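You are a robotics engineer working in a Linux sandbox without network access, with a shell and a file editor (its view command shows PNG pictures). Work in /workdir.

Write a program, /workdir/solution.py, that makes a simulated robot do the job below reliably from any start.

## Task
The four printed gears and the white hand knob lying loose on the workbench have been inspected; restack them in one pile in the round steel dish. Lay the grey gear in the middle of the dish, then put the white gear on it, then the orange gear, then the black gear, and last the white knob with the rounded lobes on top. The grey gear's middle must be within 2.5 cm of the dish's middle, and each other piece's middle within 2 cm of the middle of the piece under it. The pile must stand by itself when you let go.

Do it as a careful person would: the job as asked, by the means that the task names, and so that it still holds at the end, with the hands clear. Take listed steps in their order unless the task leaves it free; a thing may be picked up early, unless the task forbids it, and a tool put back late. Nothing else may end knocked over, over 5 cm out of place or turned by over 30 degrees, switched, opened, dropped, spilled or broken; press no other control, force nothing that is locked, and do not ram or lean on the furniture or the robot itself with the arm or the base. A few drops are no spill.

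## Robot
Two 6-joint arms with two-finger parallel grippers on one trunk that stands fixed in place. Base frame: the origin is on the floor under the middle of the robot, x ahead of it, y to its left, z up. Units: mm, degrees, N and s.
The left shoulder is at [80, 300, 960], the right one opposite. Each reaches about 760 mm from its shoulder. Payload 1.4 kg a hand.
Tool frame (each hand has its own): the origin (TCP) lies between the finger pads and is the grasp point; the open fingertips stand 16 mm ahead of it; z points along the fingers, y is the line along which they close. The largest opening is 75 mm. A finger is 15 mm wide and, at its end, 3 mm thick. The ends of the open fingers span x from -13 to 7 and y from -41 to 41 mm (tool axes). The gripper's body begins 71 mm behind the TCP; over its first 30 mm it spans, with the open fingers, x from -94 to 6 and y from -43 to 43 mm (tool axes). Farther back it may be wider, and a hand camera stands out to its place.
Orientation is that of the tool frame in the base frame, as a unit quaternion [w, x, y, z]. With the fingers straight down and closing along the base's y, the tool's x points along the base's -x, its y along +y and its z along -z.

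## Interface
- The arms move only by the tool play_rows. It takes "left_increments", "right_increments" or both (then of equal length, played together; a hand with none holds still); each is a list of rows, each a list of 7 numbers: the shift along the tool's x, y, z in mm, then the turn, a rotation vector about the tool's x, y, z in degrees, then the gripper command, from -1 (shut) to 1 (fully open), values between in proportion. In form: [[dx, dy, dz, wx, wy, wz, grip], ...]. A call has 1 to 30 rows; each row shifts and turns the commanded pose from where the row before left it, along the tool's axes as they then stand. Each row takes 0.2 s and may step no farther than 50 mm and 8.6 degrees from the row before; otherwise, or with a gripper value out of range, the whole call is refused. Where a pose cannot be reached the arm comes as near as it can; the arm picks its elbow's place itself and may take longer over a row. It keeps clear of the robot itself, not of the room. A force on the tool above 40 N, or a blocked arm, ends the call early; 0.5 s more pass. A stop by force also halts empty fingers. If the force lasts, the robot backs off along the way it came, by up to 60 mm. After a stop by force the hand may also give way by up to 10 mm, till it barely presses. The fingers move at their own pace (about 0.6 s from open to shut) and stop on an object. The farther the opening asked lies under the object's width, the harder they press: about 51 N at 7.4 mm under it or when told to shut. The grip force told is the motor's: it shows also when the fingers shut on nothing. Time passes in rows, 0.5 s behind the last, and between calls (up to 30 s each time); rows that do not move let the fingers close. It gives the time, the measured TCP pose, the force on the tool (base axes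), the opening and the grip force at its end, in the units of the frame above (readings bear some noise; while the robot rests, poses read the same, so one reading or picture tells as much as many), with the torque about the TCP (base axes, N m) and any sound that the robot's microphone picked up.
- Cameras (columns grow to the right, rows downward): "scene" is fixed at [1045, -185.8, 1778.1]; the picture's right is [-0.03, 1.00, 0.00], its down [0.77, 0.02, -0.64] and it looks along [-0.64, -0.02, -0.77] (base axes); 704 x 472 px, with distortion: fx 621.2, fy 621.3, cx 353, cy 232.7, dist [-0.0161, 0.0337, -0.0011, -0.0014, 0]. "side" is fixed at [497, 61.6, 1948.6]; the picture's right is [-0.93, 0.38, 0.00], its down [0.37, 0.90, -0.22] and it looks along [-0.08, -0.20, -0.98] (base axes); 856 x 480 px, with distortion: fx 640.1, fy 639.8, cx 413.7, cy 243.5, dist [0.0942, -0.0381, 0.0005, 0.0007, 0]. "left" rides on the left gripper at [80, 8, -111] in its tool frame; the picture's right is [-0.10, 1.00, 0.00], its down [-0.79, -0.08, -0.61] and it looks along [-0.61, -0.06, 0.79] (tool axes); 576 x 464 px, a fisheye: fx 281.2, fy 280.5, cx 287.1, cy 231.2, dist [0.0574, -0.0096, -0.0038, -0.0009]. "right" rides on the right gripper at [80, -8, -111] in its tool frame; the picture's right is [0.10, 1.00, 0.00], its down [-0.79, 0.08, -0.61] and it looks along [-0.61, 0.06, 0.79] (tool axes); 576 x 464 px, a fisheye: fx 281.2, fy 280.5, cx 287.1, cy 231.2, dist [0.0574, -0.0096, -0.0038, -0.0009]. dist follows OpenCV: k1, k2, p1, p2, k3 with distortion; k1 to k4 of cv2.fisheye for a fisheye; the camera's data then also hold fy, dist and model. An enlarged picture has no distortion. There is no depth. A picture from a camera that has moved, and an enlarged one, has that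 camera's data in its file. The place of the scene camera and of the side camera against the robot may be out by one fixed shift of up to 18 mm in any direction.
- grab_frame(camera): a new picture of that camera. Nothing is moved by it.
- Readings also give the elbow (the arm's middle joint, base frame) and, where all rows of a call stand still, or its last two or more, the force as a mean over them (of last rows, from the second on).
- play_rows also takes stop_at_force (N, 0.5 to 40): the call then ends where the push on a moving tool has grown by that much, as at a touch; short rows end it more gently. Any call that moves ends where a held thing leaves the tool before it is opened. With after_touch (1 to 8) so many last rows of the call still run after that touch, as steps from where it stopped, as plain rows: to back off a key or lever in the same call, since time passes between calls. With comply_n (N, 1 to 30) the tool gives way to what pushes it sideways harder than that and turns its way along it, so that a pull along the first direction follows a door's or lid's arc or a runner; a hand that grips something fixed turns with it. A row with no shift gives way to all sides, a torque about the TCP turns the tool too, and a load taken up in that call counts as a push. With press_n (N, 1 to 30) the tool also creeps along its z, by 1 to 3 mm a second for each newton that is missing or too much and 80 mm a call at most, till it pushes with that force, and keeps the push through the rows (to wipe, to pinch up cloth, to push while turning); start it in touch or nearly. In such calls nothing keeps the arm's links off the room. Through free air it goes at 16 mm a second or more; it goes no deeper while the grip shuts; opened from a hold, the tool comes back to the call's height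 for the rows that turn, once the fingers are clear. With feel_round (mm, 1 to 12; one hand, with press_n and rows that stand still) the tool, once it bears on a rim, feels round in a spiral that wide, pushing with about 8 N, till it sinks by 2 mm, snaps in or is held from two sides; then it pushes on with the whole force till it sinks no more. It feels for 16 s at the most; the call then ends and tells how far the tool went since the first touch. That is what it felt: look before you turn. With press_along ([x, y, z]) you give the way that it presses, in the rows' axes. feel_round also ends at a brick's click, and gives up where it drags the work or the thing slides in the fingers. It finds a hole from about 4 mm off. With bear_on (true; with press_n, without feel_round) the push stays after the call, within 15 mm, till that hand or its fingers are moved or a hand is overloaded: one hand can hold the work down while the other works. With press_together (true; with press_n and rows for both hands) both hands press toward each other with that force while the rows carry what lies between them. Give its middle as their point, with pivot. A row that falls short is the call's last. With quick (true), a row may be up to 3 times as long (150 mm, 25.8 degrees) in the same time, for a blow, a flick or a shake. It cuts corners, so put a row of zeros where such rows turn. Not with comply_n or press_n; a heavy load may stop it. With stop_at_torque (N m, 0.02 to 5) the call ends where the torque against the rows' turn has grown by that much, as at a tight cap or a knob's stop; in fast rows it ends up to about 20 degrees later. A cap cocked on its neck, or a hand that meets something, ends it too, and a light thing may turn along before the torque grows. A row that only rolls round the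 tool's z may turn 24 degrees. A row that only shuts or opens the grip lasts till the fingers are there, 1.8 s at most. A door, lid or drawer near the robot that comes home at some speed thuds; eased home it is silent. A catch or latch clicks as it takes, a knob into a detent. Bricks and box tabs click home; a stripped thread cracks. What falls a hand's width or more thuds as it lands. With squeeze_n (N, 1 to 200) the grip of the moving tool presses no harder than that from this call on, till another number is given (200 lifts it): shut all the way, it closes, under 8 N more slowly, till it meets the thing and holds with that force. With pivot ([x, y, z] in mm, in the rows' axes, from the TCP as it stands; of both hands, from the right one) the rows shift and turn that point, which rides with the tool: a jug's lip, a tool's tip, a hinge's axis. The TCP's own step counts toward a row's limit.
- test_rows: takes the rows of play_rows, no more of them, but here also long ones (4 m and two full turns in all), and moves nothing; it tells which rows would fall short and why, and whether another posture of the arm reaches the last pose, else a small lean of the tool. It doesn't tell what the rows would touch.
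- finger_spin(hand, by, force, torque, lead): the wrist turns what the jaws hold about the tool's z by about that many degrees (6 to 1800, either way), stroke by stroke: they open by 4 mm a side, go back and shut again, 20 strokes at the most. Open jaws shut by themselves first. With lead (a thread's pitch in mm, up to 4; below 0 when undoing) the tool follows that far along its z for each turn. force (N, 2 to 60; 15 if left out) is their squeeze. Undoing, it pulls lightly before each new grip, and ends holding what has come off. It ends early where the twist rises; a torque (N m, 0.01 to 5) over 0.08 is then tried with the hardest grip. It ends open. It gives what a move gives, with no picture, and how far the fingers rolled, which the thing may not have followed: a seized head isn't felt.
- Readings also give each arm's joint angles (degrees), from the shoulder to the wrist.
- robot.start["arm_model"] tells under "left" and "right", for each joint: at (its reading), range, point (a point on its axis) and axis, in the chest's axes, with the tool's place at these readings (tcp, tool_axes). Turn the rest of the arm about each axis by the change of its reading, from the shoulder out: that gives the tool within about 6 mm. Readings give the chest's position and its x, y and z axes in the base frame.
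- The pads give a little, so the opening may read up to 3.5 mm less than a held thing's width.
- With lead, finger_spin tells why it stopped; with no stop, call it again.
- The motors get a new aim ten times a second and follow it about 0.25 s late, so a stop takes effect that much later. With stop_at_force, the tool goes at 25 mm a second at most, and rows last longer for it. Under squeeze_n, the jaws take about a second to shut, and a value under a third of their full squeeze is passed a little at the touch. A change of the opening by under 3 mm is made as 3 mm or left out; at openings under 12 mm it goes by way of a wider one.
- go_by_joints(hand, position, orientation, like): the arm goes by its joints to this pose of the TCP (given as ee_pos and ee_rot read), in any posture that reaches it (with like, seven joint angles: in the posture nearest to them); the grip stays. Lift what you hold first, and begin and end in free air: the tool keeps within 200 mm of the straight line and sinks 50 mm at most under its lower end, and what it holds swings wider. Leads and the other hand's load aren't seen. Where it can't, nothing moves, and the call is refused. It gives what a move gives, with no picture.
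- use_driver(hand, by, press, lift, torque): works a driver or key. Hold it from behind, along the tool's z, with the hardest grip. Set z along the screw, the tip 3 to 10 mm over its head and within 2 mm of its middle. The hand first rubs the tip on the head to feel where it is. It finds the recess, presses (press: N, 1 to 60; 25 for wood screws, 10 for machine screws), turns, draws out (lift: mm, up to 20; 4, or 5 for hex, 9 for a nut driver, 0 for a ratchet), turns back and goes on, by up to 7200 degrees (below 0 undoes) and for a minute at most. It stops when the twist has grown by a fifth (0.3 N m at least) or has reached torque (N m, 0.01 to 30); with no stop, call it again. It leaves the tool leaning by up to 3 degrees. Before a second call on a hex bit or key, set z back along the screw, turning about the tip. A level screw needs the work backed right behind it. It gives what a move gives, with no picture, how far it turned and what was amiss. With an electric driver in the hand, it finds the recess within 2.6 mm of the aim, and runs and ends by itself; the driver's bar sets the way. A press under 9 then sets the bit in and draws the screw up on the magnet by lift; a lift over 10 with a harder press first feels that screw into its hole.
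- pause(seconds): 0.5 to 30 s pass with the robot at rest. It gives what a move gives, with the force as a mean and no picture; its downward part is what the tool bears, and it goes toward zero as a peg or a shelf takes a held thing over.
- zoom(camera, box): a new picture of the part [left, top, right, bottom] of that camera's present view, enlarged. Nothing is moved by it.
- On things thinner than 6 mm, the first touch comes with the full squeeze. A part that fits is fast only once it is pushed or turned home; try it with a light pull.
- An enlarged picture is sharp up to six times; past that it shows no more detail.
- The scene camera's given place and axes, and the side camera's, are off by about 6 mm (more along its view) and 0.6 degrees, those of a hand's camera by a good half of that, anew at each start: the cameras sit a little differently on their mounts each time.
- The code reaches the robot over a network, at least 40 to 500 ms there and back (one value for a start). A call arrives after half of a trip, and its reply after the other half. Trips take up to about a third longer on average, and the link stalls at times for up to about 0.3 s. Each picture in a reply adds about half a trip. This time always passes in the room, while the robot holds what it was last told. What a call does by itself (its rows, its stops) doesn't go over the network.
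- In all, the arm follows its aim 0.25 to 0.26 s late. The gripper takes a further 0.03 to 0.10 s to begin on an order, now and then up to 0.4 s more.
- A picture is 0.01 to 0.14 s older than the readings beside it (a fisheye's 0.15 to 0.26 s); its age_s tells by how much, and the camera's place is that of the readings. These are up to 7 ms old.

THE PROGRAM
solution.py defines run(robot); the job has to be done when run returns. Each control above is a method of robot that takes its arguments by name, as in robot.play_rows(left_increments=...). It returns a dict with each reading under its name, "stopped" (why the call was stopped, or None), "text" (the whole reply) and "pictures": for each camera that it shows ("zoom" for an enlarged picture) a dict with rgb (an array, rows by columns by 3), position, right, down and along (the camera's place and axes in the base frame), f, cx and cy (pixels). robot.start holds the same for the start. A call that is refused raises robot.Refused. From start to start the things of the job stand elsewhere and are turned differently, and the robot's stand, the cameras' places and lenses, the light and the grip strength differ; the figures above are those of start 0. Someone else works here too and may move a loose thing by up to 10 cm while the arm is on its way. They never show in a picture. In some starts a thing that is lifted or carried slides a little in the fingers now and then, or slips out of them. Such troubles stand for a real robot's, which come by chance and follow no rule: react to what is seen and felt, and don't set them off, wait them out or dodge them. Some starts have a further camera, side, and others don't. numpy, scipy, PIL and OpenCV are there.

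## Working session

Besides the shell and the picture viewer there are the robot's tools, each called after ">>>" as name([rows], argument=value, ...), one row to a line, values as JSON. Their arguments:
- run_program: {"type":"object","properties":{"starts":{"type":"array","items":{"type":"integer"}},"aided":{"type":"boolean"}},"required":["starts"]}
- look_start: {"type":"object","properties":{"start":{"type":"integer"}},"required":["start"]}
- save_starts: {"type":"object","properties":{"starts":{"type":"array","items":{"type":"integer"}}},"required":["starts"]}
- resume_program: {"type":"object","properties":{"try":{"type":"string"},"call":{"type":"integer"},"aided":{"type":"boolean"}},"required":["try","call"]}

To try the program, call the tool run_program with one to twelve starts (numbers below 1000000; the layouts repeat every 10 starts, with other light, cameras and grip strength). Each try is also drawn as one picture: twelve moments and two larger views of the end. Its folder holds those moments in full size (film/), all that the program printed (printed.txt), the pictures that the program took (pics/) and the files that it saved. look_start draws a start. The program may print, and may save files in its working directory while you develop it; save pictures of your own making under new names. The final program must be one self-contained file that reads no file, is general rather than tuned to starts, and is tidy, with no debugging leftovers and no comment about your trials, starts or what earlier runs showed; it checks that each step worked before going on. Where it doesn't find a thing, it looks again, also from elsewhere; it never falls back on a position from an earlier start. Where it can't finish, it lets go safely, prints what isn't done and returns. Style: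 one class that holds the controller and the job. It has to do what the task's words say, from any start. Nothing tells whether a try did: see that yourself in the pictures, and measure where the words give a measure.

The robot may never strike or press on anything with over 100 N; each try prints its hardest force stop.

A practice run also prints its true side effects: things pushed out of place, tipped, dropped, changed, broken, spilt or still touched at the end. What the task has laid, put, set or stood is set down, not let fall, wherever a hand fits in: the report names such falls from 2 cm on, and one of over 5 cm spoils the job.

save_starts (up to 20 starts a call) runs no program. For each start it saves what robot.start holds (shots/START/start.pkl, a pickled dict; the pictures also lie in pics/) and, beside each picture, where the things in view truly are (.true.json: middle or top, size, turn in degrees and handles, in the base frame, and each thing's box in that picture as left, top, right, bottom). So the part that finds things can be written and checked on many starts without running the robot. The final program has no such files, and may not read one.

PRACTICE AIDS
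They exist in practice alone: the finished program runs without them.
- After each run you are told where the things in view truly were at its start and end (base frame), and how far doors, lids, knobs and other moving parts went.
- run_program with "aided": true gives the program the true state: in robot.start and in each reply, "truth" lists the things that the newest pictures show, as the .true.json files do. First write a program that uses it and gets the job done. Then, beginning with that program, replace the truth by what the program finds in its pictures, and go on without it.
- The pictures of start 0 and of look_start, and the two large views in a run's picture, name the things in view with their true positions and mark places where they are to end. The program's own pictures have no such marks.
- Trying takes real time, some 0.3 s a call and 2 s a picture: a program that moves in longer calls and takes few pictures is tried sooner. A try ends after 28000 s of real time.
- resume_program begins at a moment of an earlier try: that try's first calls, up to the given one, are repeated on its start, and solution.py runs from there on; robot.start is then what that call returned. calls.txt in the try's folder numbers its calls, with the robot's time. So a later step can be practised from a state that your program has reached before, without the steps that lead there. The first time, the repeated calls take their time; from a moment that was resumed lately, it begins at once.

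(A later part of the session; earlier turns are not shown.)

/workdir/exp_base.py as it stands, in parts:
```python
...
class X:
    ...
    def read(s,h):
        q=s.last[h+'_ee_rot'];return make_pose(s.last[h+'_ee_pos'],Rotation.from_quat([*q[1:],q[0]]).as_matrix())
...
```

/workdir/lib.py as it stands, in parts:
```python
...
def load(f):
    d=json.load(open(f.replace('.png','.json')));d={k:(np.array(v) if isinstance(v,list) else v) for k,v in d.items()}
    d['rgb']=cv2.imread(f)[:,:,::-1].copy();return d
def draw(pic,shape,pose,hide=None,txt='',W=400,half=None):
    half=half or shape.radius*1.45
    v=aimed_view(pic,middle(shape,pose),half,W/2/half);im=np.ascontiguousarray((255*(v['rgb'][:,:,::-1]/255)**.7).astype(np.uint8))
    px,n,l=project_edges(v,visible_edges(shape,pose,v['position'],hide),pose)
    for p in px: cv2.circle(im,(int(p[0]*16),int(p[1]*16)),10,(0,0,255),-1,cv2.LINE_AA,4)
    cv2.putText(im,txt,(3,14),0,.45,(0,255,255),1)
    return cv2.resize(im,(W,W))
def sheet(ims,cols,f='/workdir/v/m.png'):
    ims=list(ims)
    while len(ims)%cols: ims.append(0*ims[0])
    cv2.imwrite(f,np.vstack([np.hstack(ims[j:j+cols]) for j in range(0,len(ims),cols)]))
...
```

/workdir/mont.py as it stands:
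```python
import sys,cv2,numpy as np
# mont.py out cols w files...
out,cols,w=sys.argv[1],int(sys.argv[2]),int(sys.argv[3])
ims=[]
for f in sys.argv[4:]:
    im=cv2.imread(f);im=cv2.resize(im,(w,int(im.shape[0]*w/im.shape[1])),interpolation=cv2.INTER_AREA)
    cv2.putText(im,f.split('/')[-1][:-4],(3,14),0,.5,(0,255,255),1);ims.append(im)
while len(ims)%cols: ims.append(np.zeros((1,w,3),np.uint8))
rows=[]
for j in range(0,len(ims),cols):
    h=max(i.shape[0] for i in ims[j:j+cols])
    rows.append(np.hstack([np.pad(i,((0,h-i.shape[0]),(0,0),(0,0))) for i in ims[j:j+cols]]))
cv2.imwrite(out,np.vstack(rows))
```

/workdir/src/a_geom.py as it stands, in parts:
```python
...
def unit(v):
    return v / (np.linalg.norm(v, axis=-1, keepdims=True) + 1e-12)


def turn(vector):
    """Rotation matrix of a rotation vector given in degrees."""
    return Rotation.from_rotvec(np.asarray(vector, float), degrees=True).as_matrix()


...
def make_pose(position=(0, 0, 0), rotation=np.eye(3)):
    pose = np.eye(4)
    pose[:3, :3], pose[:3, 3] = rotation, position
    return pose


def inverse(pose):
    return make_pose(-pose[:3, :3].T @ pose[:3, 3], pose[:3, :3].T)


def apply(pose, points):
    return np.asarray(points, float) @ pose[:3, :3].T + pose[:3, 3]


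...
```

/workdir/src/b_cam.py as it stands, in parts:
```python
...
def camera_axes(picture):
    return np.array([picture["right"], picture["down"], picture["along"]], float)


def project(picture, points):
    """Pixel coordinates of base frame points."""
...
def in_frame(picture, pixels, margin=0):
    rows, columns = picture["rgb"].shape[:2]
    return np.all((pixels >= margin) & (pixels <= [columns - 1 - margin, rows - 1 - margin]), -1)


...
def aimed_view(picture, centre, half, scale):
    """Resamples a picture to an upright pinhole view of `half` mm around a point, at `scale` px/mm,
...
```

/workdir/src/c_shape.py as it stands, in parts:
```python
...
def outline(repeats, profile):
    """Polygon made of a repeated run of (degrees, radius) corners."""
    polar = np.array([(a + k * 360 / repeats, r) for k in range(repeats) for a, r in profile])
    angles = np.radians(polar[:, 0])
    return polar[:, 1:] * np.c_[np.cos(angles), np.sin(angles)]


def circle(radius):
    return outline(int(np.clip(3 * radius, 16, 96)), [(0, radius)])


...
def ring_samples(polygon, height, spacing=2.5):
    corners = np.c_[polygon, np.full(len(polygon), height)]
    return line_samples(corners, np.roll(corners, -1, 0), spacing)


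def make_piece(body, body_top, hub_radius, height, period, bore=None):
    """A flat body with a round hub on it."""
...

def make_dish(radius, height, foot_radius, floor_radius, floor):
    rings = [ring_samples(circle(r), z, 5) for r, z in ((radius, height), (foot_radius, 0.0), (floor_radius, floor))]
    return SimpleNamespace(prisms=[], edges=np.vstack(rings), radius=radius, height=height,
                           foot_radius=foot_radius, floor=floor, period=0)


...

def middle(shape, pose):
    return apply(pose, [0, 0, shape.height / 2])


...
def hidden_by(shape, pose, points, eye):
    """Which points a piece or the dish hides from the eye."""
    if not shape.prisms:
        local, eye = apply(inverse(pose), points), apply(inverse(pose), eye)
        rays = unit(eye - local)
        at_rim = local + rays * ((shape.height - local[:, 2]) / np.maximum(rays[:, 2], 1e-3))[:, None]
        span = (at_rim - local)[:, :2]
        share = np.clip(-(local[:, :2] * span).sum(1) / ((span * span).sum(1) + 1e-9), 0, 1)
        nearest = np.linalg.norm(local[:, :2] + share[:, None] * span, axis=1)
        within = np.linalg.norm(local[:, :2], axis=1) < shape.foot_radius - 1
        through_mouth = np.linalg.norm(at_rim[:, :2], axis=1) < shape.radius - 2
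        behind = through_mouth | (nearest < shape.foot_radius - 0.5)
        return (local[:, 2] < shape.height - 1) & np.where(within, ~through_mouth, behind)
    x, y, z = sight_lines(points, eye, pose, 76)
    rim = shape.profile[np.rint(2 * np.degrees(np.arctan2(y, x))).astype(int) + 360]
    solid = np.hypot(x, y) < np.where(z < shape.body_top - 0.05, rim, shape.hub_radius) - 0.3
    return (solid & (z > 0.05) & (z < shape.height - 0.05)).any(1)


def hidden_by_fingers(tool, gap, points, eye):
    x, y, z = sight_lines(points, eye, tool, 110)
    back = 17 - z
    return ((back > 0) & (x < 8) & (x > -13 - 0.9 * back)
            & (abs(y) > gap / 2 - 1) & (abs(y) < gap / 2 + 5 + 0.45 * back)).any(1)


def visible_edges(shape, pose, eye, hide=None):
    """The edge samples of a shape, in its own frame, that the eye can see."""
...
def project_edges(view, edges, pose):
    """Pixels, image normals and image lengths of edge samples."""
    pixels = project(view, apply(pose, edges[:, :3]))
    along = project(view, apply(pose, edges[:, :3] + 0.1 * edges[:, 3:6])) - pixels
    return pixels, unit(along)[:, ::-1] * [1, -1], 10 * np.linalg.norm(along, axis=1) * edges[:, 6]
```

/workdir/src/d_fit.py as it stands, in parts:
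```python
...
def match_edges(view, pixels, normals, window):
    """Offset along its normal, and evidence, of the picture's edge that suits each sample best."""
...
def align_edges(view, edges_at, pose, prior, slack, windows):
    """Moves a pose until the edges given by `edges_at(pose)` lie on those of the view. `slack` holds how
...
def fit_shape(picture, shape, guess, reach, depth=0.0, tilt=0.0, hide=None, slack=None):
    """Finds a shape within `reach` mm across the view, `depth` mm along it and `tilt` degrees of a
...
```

View /workdir/v/m.png

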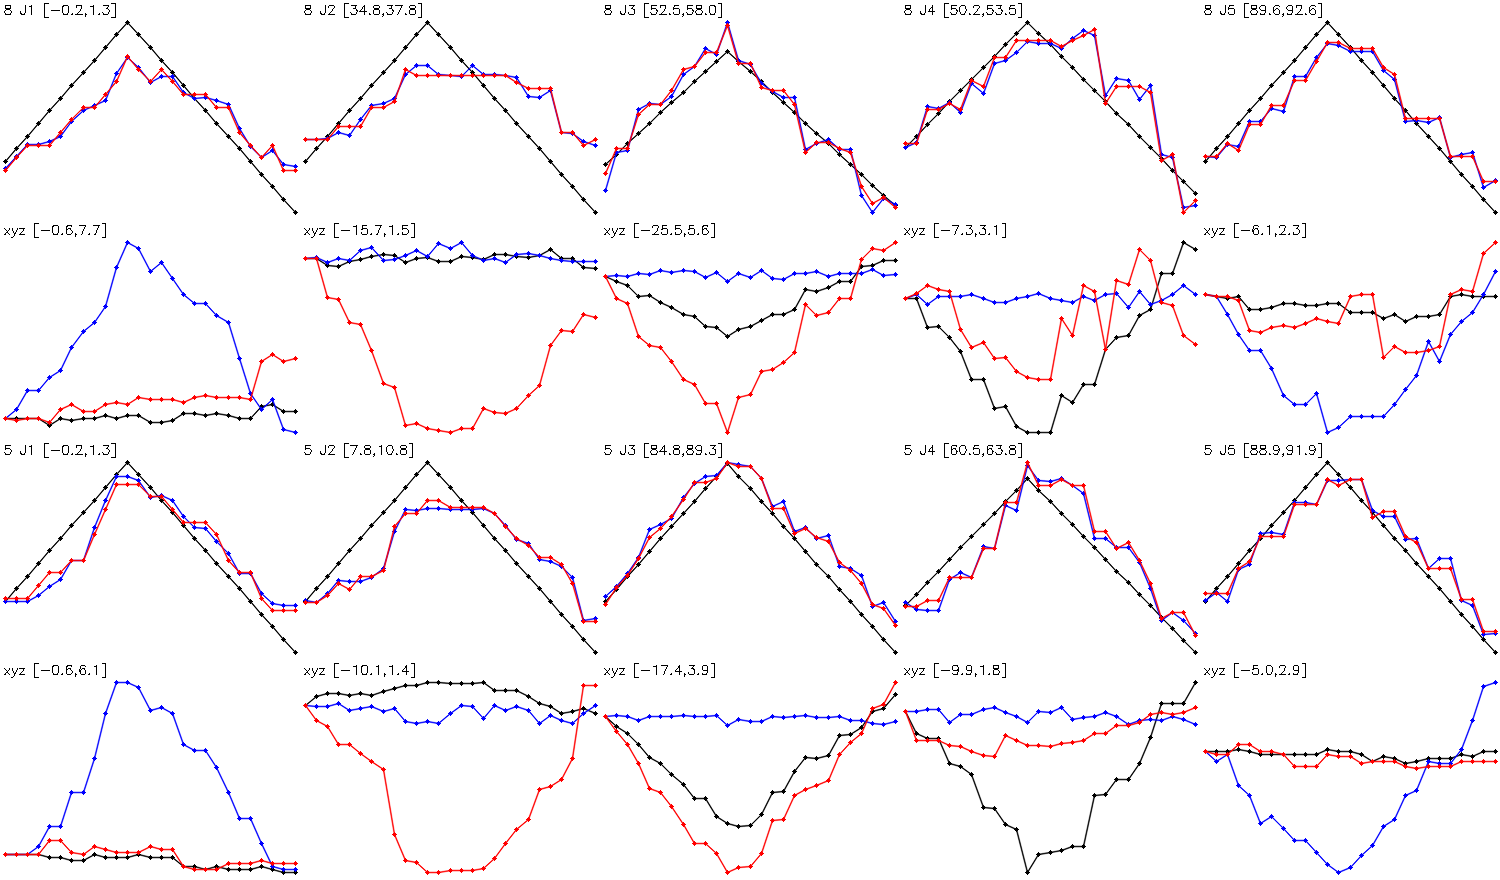

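```bash
cd /workdir
cat > t6.py <<'E'
from lib import *
o=[]
for st,h in ((0,'left'),(2,'right')):
    D=pickle.load(open(f'runs/003_start{st}/data.pkl','rb'))
    for e in D['log']:
        if e['tag']!='fingers' or e['cam']!=h: continue
        im=np.ascontiguousarray((255*(e['pic']['rgb'][:,:,::-1]/255)**.6).astype(np.uint8))
        for sg in(1,-1):
            for x,c in((7,(0,0,255)),(-8,(0,255,0))):
                for z in (16,0,-16,-32):
                    p=project(e['pic'],apply(e['tool'],[x,sg*e['gap']/2,z]));cv2.circle(im,tuple(p.astype(int).tolist()),2,c,-1)
        o.append(im);print(e['gap'],apply(inverse(e['tool']),e['pic']['position']))
sheet(o,3)
E
python3 t6.py
```

```text
75.0 [  80.78    8.52 -111.27]
0.0 [  81.09    8.08 -111.35]
40.9 [  80.68    8.69 -111.3 ]
75.0 [  79.8    -7.11 -110.72]
0.0 [  79.55   -6.94 -110.69]
41.2 [  79.55   -6.94 -110.69]
```

View /workdir/v/m.png

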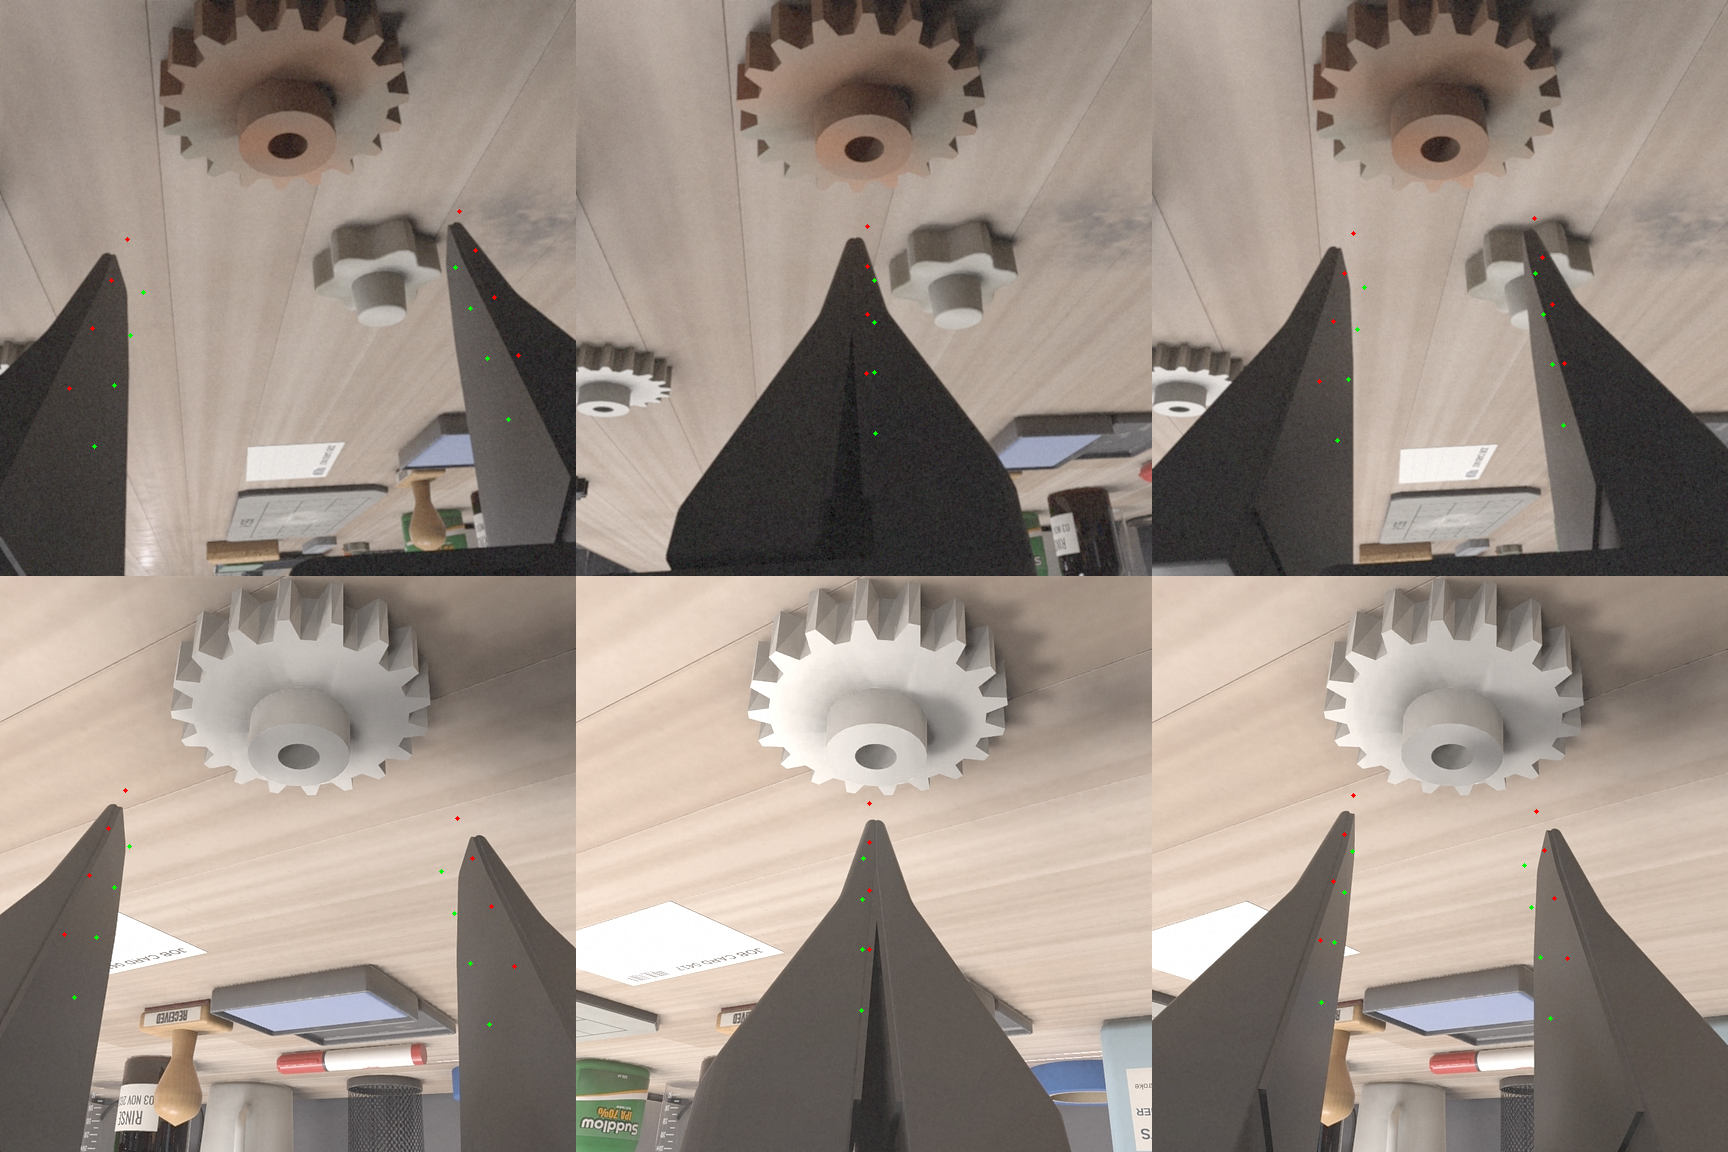

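```bash
cd /workdir; cat > t7.py <<'E'
from lib import *
from scipy.optimize import least_squares
V=np.array([[6,21,-33],[6,6.5,-6],[6,2.2,12.5],[6,0,13],[-6,0,13],[-24,0,-16.]])
N=[10,8,2,5,12]
def fedges(V,gap):
    out=[]
    for sg in(1,-1):
        W=(V+[0,gap/2,0])*[1,sg,1]
        for a,b,n in zip(W[:-1],W[1:],N):
            l=np.linalg.norm(b-a);out.append(np.c_[a+np.outer((np.arange(n)+.5)/n,b-a),np.tile([*unit(b-a),max(l/n,2)],(n,1))])
    return np.vstack(out)
G=[]
for st in (0,1,2,3,4,5,6,7,8,9,11,13):
    D=pickle.load(open(f'runs/003_start{st}/data.pkl','rb'))
    for h in('left','right'):
        E=[e for e in D['log'] if e['tag']=='fingers' and e['cam']==h]
        if not E: continue
        sg=1 if h=='left' else -1
        al=[e for e in D['log'] if e['cam']==h]
        pos=np.mean([apply(inverse(e['tool']),e['pic']['position']) for e in al],0);ax=unit(np.mean([camera_axes(e['pic'])@e['tool'][:3,:3] for e in al],0))
        if st<2:print(pos,ax.ravel())
        vs=[]
        for e in E:
            p=dict(e['pic'],position=pos,right=ax[0],down=ax[1],along=ax[2]);vs.append((aimed_view(p,np.zeros(3),58,4.),e['gap']))
        G.append([st,h,vs,np.zeros(6)])
def P(x):return make_pose(x[:3],turn(x[3:]))
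for w in (25,16,10,6,4,3,3,2):
    M=[]
    for g in G:
        for v,gap in g[2]:
            px,n,l=project_edges(v,fedges(V,gap),P(g[3]));o,ev=match_edges(v,px,n,w);M.append((px+n*o[:,None],n,ev*in_frame(v,px)))
    def f(x):
        W=x[:V.size].reshape(-1,3);r=[(W-V).ravel()/10];i=0;FE={}
        for k,g in enumerate(G):
            y=x[V.size+6*k:][:6];r.append(y/[2,2,2,.2,.2,.2]*.5);T=P(y)
            for v,gap in g[2]:
                if gap not in FE:FE[gap]=fedges(W,gap)[:,:3]
                t,n,ev=M[i];i+=1;r.append(((project(v,apply(T,FE[gap]))-t)*n).sum(1)*ev)
        return np.concatenate(r)
    s=least_squares(f,np.r_[V.ravel(),np.ravel([g[3] for g in G])],loss='cauchy',f_scale=w/4,max_nfev=8)
    V=s.x[:V.size].reshape(-1,3)
    for k,g in enumerate(G):g[3]=s.x[V.size+6*k:][:6]
    print(w,np.median(abs(s.fun)))
print(V)
for g in G:print(g[0],g[1],g[3])
print(np.mean([g[3] for g in G],0))
o=[]
for g in G[:2]:
    for v,gap in g[2]:
        im=np.ascontiguousarray((255*(v['rgb'][:,:,::-1]/255)**.6).astype(np.uint8))
        for p in project(v,apply(P(g[3]),fedges(V,gap)[:,:3])):cv2.circle(im,(int(p[0]*16),int(p[1]*16)),14,(0,0,255),-1,cv2.LINE_AA,4)
        o.append(im)
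sheet(o,3)
E
time python3 t7.py
```

```text
[  80.85    8.47 -111.24] [-0.1   1.    0.   -0.79 -0.08 -0.61 -0.61 -0.06  0.79]
[  79.8    -8.04 -110.46] [ 0.1   1.   -0.   -0.79  0.07 -0.61 -0.61  0.06  0.79]
[  79.3     8.15 -110.4 ] [-0.1   1.   -0.   -0.79 -0.08 -0.61 -0.61 -0.06  0.79]
[  81.2    -8.59 -111.57] [ 0.1   1.   -0.   -0.79  0.08 -0.61 -0.61  0.06  0.79]
25 0.9760263591408129
16 0.6016074575082142
10 0.5041332455047314
6 0.3030419129822087
4 0.1589450707218826
3 0.09982549415502685
3 0.0941485959948248
2 0.07235239918832867
[[  9.89  15.95 -41.25]
 [  7.66   6.26 -14.6 ]
 [  7.38   1.6   12.65]
 [  4.9    0.14  15.56]
 [ -2.19   0.12  15.94]
 [ 72.34   3.8  151.26]]
0 left [ 0.05 -2.64 -1.84  0.79 -0.02  0.25]
0 right [-1.69 -1.35 -2.09 -0.72 -0.34  0.12]
1 left [-0.29 -2.51  0.    0.72  0.03  0.41]
1 right [-0.04 -2.46  3.98 -0.29  0.27  0.08]
2 left [-7.2  -3.01  7.23  0.31 -0.13  0.45]
2 right [ 2.59  0.79 -7.45 -0.43 -0.17 -0.13]
3 left [ 2.35 -0.57  1.8   0.19  0.38  0.14]
4 left [ 4.23  1.94 -3.83  0.25  0.26 -0.04]
4 right [ 1.91 -0.32  0.97 -0.47  0.16 -0.47]
5 left [-3.28 -0.51  1.31  0.53 -0.23  0.21]
5 right [-2.43 -2.05  1.63 -0.33 -0.14  0.02]
6 left [-1.12  0.31 -1.99  0.41 -0.04  0.14]
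6 right [ 2.25 -2.13 -3.23 -0.29 -0.11  0.09]
7 left [ 0.13  1.87 -0.51  0.5   0.02  0.05]
7 right [-5.63  1.02  6.66 -0.35  0.06  0.05]
8 left [ 0.67 -2.75 -0.38  0.22 -0.15  0.47]
8 right [-5.72  0.78  3.46 -0.42  0.04 -0.05]
9 left [-3.16 -2.59  3.4   0.18 -0.08  0.53]
9 right [ 0.33  1.26 -2.01 -0.23  0.21 -0.17]
11 left [ 2.53 -3.86 -2.64  1.83 -1.81 -2.65]
11 right [ 2.06  0.43 -0.36 -0.38  0.11 -0.03]
13 left [-1.53  1.67  1.4   0.52  0.29  0.25]
[-0.59 -0.76  0.25  0.12 -0.06 -0.01]
real	1m12.307s
user	1m24.216s
sys	0m0.755s
```

View /workdir/v/m.png

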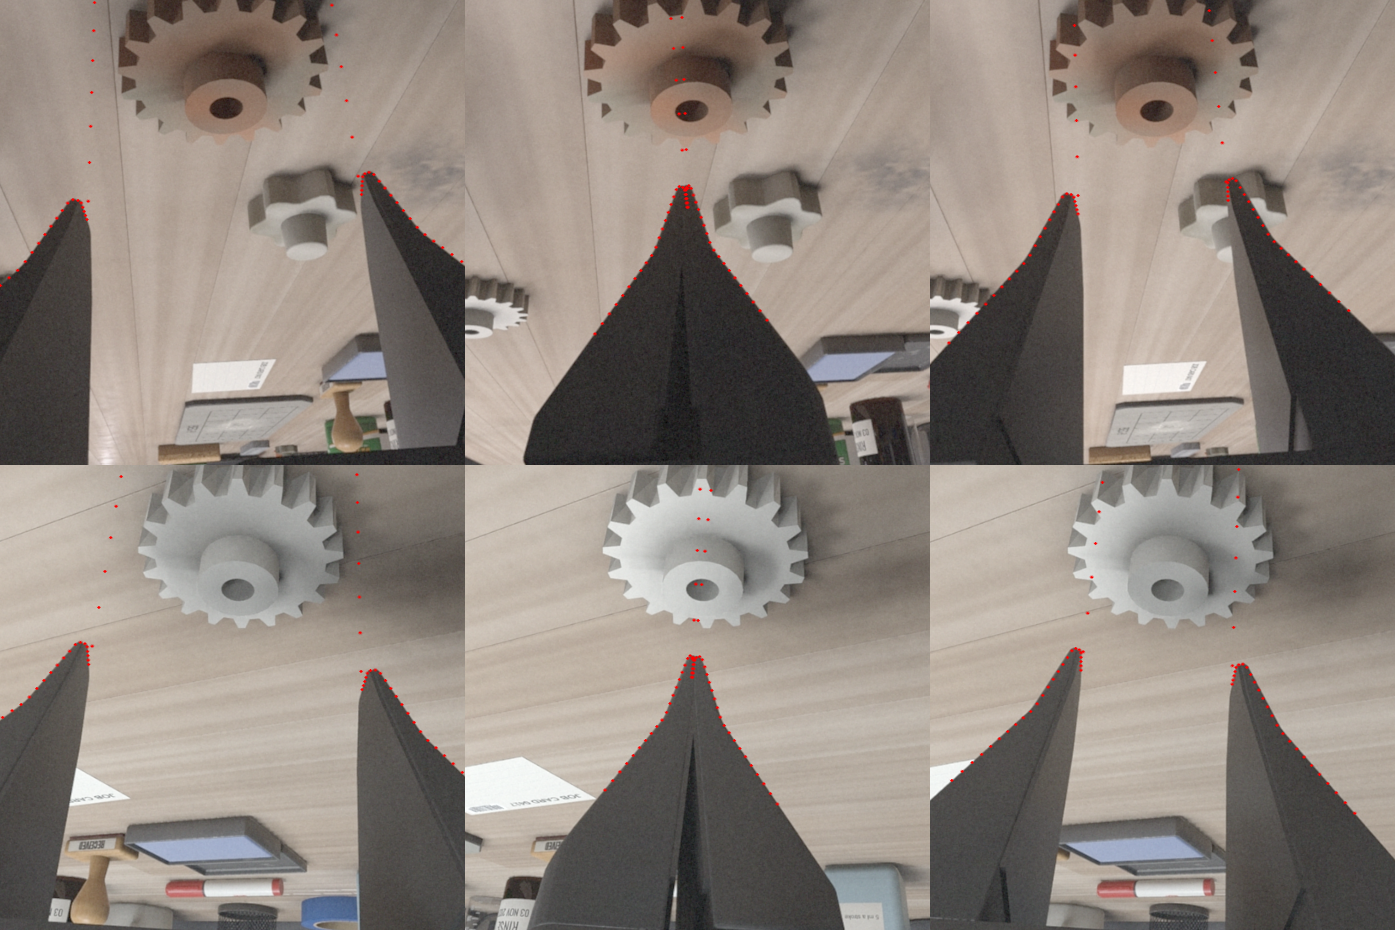

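```bash
cd /workdir; python3 - <<'E'
s=open('t7.py').read()
s=s.replace("V=np.array([[6,21,-33],[6,6.5,-6],[6,2.2,12.5],[6,0,13],[-6,0,13],[-24,0,-16.]])","V=np.array([[8,15,-38],[7,6.,-12],[6,1.8,14.5],[5,0,15.5],[-7,0,15.5],[-26,0,-20.]]);V0=V.copy();PW=np.array([[.1,.1,30],[.1,.1,2],[.1,.1,5],[.1,30,5],[.1,30,20],[.1,30,30]])")
s=s.replace("r=[(W-V).ravel()/10]","r=[((W-V0)*PW).ravel()]").replace("ev*in_frame(v,px)","ev*in_frame(v,px)*((np.arange(74)%37<20)|(gap>5))").replace("(25,16,10,6,4,3,3,2)","(16,10,6,4,3,3,2,2)").replace("for g in G:print(g[0],g[1],g[3])","print(np.std([g[3] for g in G],0));print([np.median([g[3] for g in G if g[1]==h],0) for h in('left','right')]);pickle.dump({(g[0],g[1]):g[3] for g in G},open('mounts.pkl','wb'))")
open('t7.py','w').write(s)
E
python3 t7.py > t7.out & 
cat > t8.py <<'E'
from lib import *
import lib
from scipy.optimize import minimize
kind=sys.argv[1]
if kind=='gear':
    x=np.array([5.1,25.8,2.15,12,12,22,5.]);mk=lambda x:make_piece(outline(18,[(-x[0],x[1]),(-x[2],30.7),(x[2],30.7),(x[0],x[1])]),x[3],x[4],x[5],20,x[6]);tags=('grey','white','orange','black');stp=[.2]*7
if kind=='knob':
    x=np.array([18,18.9,21,23.1,14,9.5,28]);mk=lambda x:make_piece(outline(6,list(zip(np.arange(-30,30,7.5),[*x[:4],24,*x[3:0:-1]]))),x[4],x[5],x[6],60);tags=('knob',);stp=[.25]*7
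if kind=='dish':
    x=np.array([40.,63,63,7]);mk=lambda x:make_dish(74.,*x);tags=('dish',);stp=[1.]*4
S=mk(x);I=[]
for st in (0,2,3,4,5,6,7,8,9,11,13):
    D=pickle.load(open(f'runs/003_start{st}/data.pkl','rb'));tr=dict(zip(['grey','dish','white','orange','black','knob'],D['truth']))
    for e in D['log']:
        k=e['tag']
        if k not in tags or (st,k) in((0,'grey'),(9,'orange')) or (kind=='gear' and (st+len(k))%2):continue
        g=make_pose([*tr[k]['centre'][:2],920]);hand=e['cam']!='scene'
        hide=(lambda p,eye,e=e:hidden_by_fingers(e['tool'],e['gap'],p,eye)) if hand else None
        P,sc=fit_shape(e['pic'],S,g,30,depth=20,tilt=4*hand,hide=hide)
        I.append(dict(e=e,g=g,P=P,hide=hide,v=aimed_view(e['pic'],middle(S,P),S.radius*1.6,4. if kind!='dish' else 1.8),hand=hand,st=st))
def sc(S):
    t=0
    for i in I:
        px,n,l=project_edges(i['v'],visible_edges(S,i['P'],i['v']['position'],i['hide']),i['P']);o,ev=match_edges(i['v'],px,n,3);t+=(l*ev*np.exp(-(o/1.5)**2)).sum()/l.sum()
    return t/len(I)
for it in range(4):
    for j in range(len(x)):
        ds=np.arange(-2,3)*stp[j]*(1 if it<3 else .5);x[j]+=ds[np.argmax([sc(mk(x+d*np.eye(len(x))[j])) for d in ds])]
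    S=mk(x)
    for i in I: i['P'],i['sc']=align_edges(i['v'],lambda p:visible_edges(S,p,i['v']['position'],i['hide']),i['P'],i['g'],[60,60,60,4,4,30],np.array([1.2,.8,.5])*(1 if kind!='dish' else 3))
    print(x,sc(S))
for hand in(0,1):
    r=[np.linalg.norm(i['g'][:3,3]-i['v']['position'])/np.linalg.norm(i['P'][:3,3]-i['v']['position']) for i in I if i['hand']==hand];print('scale',hand,np.mean(r),np.std(r),len(r))
I.sort(key=lambda i:i['sc'])
sheet([draw(i['e']['pic'],S,i['P'],i['hide'],f"{i['st']} {i['sc']:.2f}",330) for i in I[::len(I)//10][:10]],5,f'v/{kind}.png')
E
for k in gear knob dish; do python3 t8.py $k; done; wait; cat t7.out; python3 mont.py v/m2.png 1 1650 v/knob.png v/dish.png
```

```text
[ 5.5  25.8   2.35 12.   11.8  22.    4.8 ] 0.648514899925206
[ 5.9  25.8   2.35 12.   11.8  22.    4.8 ] 0.6831098902482388
[ 6.3  25.8   2.35 12.   11.8  22.    4.8 ] 0.6947798224379939
[ 6.3  25.8   2.25 12.   11.9  21.9   4.8 ] 0.7008697755018214
scale 0 1.0076472726260928 0.006631486801429305 21
scale 1 1.0034871946251152 0.02711366508174452 28
[18.   18.9  21.   23.1  14.    9.25 28.25] 0.624249002178605
[18.   18.9  21.   23.1  14.    9.25 28.25] 0.6250036304743531
[18.   18.9  21.   23.1  14.    9.25 28.25] 0.6294712088659911
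[17.88 18.77 21.   23.23 14.    9.12 28.25] 0.6364458343625606
scale 0 0.9865037703362263 0.006410373986670134 11
scale 1 0.9832479268665222 0.021317203745296248 17
[40. 63. 63.  7.] 0.5958184313702857
[40. 63. 63.  7.] 0.5965102530156453
[40. 63. 63.  7.] 0.5966446251362569
[40.  63.5 63.   6. ] 0.6171161294529356
scale 0 0.9981034364210721 0.011492508484931977 11
scale 1 0.9909701891062781 0.029668780530977226 11
[  80.85    8.47 -111.24] [-0.1   1.    0.   -0.79 -0.08 -0.61 -0.61 -0.06  0.79]
[  79.8    -8.04 -110.46] [ 0.1   1.   -0.   -0.79  0.07 -0.61 -0.61  0.06  0.79]
[  79.3     8.15 -110.4 ] [-0.1   1.   -0.   -0.79 -0.08 -0.61 -0.61 -0.06  0.79]
[  81.2    -8.59 -111.57] [ 0.1   1.   -0.   -0.79  0.08 -0.61 -0.61  0.06  0.79]
16 0.718555328924356
10 0.48960272457102194
6 0.2698012768829158
4 0.22609327389620965
3 0.19607312026130141
3 0.19974691948541407
2 0.17655073121978976
2 0.17729817467791764
[[  9.83  14.93 -38.  ]
 [  7.62   6.27 -13.83]
 [  7.51   1.62  13.23]
 [  4.5    0.2   16.91]
 [ -7.36  -0.05  15.5 ]
 [-36.59   0.89 -20.  ]]
[2.95 1.68 3.33 0.65 0.18 0.42]
[array([-0.09, -1.17, -0.95,  0.43, -0.  ,  0.37]), array([ 0.13,  0.06, -0.49, -0.4 ,  0.02, -0.07])]
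[-0.61 -0.67 -0.4  -0.05 -0.01  0.09]
```

View /workdir/v/m2.png

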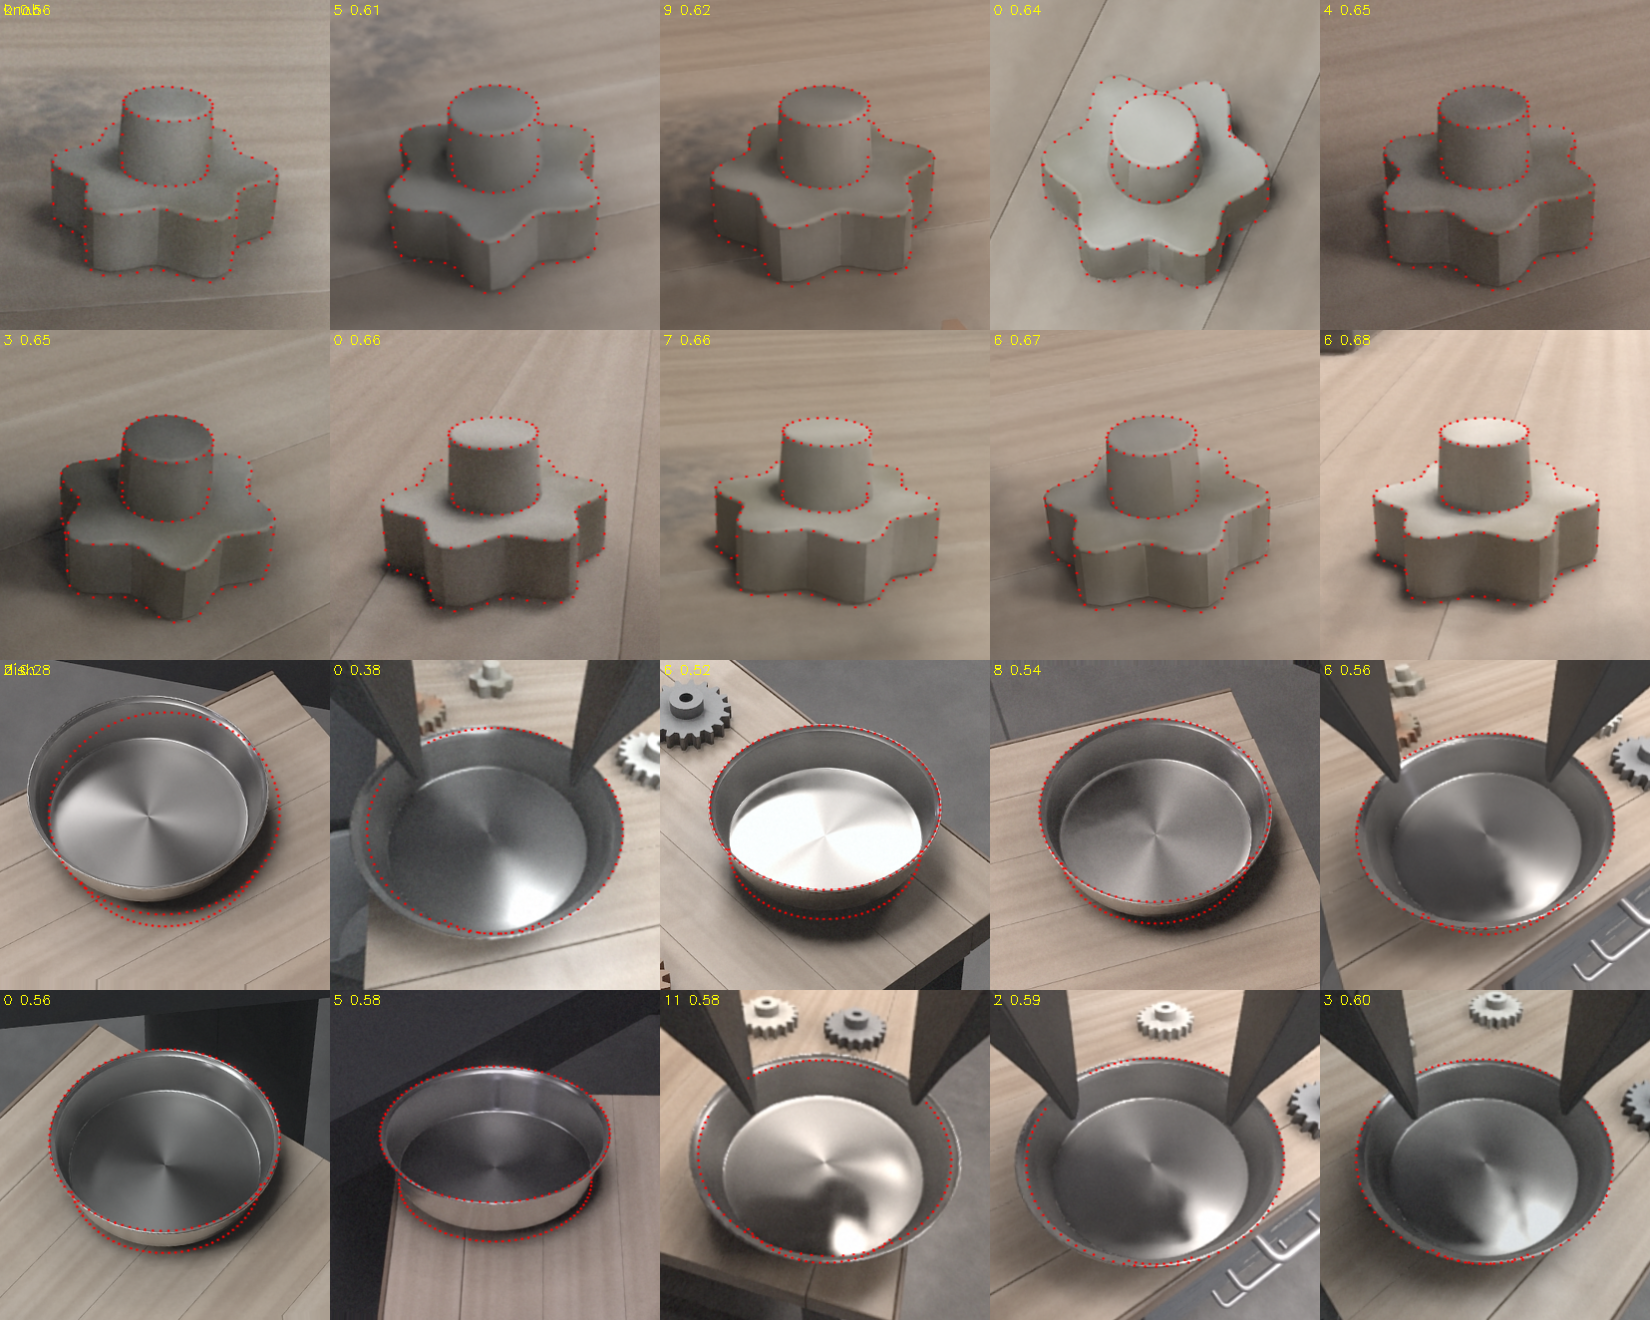

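```bash
cd /workdir; python3 - <<'E'
s=open('src/c_shape.py').read()
a=s.index('def make_dish');b=s.index('def middle')
s=s[:a]+'''def make_dish(radius, height, foot_radius, foot, floor_radius, floor):
    rings = [ring_samples(circle(r), z, 5) for r, z in ((radius, height), (foot_radius, foot), (floor_radius, floor))]
    return SimpleNamespace(prisms=[], edges=np.vstack(rings), radius=radius, height=height,
                           wall=(foot_radius + floor_radius) / 2, floor=floor, period=0)


GEAR = make_piece(outline(18, [(-6.3, 26.0), (-2.25, 30.95), (2.25, 30.95), (6.3, 26.0)]),
                  body_top=12.0, hub_radius=12.0, height=22.0, period=20, bore=4.9)
KNOB = make_piece(outline(6, [(a, 20.67 + 3.03 * np.cos(np.radians(6 * a))) for a in np.arange(-30, 30, 7.5)]),
                  body_top=13.8, hub_radius=9.0, height=27.8, period=60)
DISH = make_dish(radius=74.0, height=41.0, foot_radius=64.0, foot=6.0, floor_radius=62.0, floor=6.0)


'''+s[b:]
s=s.replace("shape.foot_radius - 1","shape.wall").replace("shape.foot_radius - 0.5","shape.wall")
open('src/c_shape.py','w').write(s)
s=open('t8.py').read()
s=s.replace("x=np.array([40.,63,63,7]);mk=lambda x:make_dish(74.,*x)","x=np.array([64.,7,61.5,6]);mk=lambda x:make_dish(74.,41,max(x[0],x[2]+1),*x[1:])").replace("stp=[1.]*4","stp=[.7]*4")
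s=s.replace("        hide=(lambda","""        if hand and (st,e['cam']) in MO:
            m=MO[st,e['cam']];X=e['tool']@inverse(make_pose(m[:3],turn(m[3:])))@inverse(e['tool']);p=e['pic'];p['position']=apply(X,p['position'])
            for a in('right','down','along'):p[a]=X[:3,:3]@p[a]
        hide=(lambda""").replace("S=mk(x);I=[]","S=mk(x);I=[];MO=pickle.load(open('mounts.pkl','rb'))")
open('t8.py','w').write(s)
E
for k in gear knob dish; do python3 t8.py $k | tail -3; done
```

```text
[ 6.3  25.8   2.25 12.   11.9  21.9   4.8 ] 0.7063824728782109
scale 0 1.0076432991072484 0.006637590188673935 21
scale 1 1.0008481250573187 0.013326611530110881 28
[17.88 18.77 21.   23.23 14.    9.12 28.25] 0.636649843099061
scale 0 0.986528704982667 0.00640025347662795 11
scale 1 0.980358518295545 0.012749539062180864 17
[64.    8.05 61.5   6.35] 0.5004652555398987
scale 0 0.988890745968613 0.014522473347034642 11
scale 1 0.9985658960474738 0.02845604967626384 11
```

View /workdir/v/dish.png

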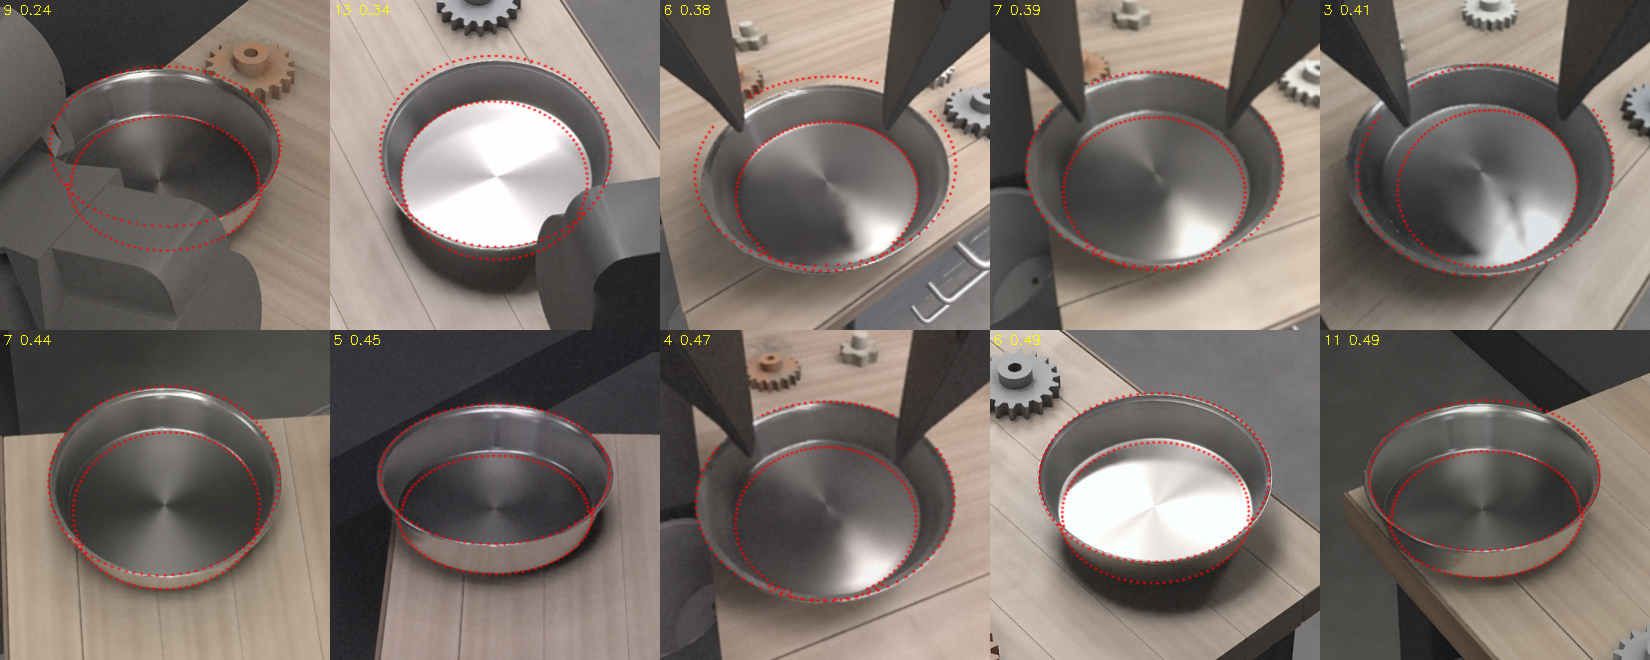

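```bash
cd /workdir; sed -i 's/x=np.array(\[64.,7,61.5,6\]);mk=lambda x:make_dish(74.,41,max(x\[0\],x\[2\]+1),\*x\[1:\])/x=np.array([65.,1,63.5,2]);mk=lambda x:make_dish(74.,34,max(x[0],x[2]+.5),*x[1:])/; s/\[:10\]\],5/[:5]],5/' t8.py; python3 t8.py dish
```

```text
[63.6  1.  63.5  2. ] 0.6072359377773225
[62.2  1.7 63.5  2. ] 0.6170840891046402
[60.8  1.7 63.5  2. ] 0.6173241166338275
[60.1   2.05 63.5   2.35] 0.6251978483230256
scale 0 0.9990269919324395 0.009443399553605153 11
scale 1 1.019086730242334 0.015564047524672288 11
```

View /workdir/v/dish.png

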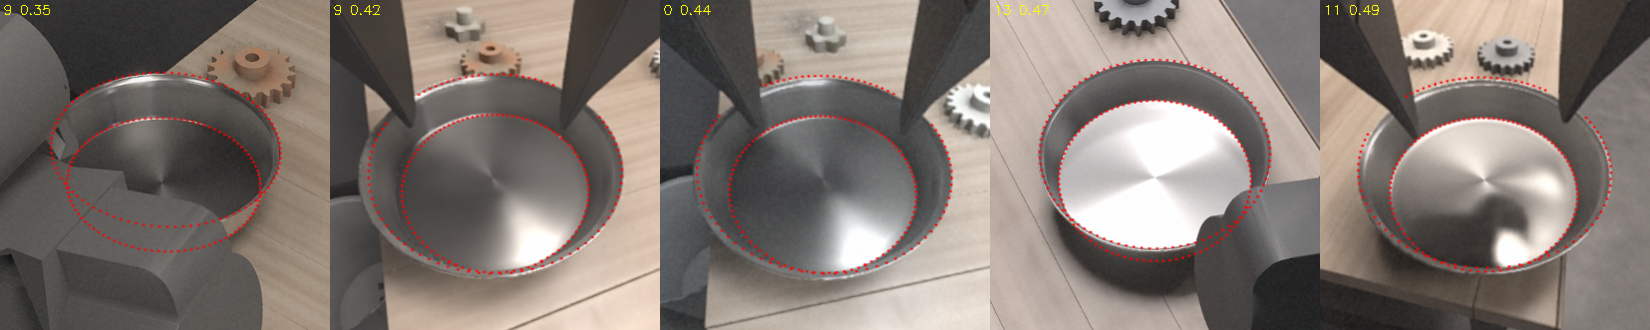

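>>> save_starts(starts=[120,221,322,423,524,625,726,827,928,1029,2130,3231,4332,5433,6534,7635,8736,9837,10938,11039])

```text
shots/120: start.pkl, pics/000_scene.true.json, pics/000_right.true.json, pics/000_left.true.json, pics/000_side.true.json
shots/221: start.pkl, pics/000_scene.true.json, pics/000_right.true.json, pics/000_left.true.json, pics/000_side.true.json
shots/322: start.pkl, pics/000_scene.true.json, pics/000_right.true.json, pics/000_left.true.json, pics/000_side.true.json
shots/423: start.pkl, pics/000_scene.true.json, pics/000_right.true.json, pics/000_left.true.json, pics/000_side.true.json
shots/524: start.pkl, pics/000_scene.true.json, pics/000_right.true.json, pics/000_left.true.json, pics/000_side.true.json
shots/625: start.pkl, pics/000_scene.true.json, pics/000_right.true.json, pics/000_left.true.json, pics/000_side.true.json
shots/726: start.pkl, pics/000_scene.true.json, pics/000_right.true.json, pics/000_left.true.json, pics/000_side.true.json
shots/827: start.pkl, pics/000_scene.true.json, pics/000_right.true.json, pics/000_left.true.json, pics/000_side.true.json
shots/928: start.pkl, pics/000_scene.true.json, pics/000_right.true.json, pics/000_left.true.json, pics/000_side.true.json
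shots/1029: start.pkl, pics/000_scene.true.json, pics/000_right.true.json, pics/000_left.true.json, pics/000_side.true.json
shots/2130: start.pkl, pics/000_scene.true.json, pics/000_right.true.json, pics/000_left.true.json, pics/000_side.true.json
shots/3231: start.pkl, pics/000_scene.true.json, pics/000_right.true.json, pics/000_left.true.json, pics/000_side.true.json
shots/4332: start.pkl, pics/000_scene.true.json, pics/000_right.true.json, pics/000_left.true.json, pics/000_side.true.json
shots/5433: start.pkl, pics/000_scene.true.json, pics/000_right.true.json, pics/000_left.true.json, pics/000_side.true.json
shots/6534: start.pkl, pics/000_scene.true.json, pics/000_right.true.json, pics/000_left.true.json, pics/000_side.true.json
shots/7635: start.pkl, pics/000_scene.true.json, pics/000_right.true.json, pics/000_left.true.json, pics/000_side.true.json
shots/8736: start.pkl, pics/000_scene.true.json, pics/000_right.true.json, pics/000_left.true.json, pics/000_side.true.json
shots/9837: start.pkl, pics/000_scene.true.json, pics/000_right.true.json, pics/000_left.true.json, pics/000_side.true.json
shots/10938: start.pkl, pics/000_scene.true.json, pics/000_right.true.json, pics/000_left.true.json, pics/000_side.true.json
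shots/11039: start.pkl, pics/000_scene.true.json, pics/000_right.true.json, pics/000_left.true.json, pics/000_side.true.json
```

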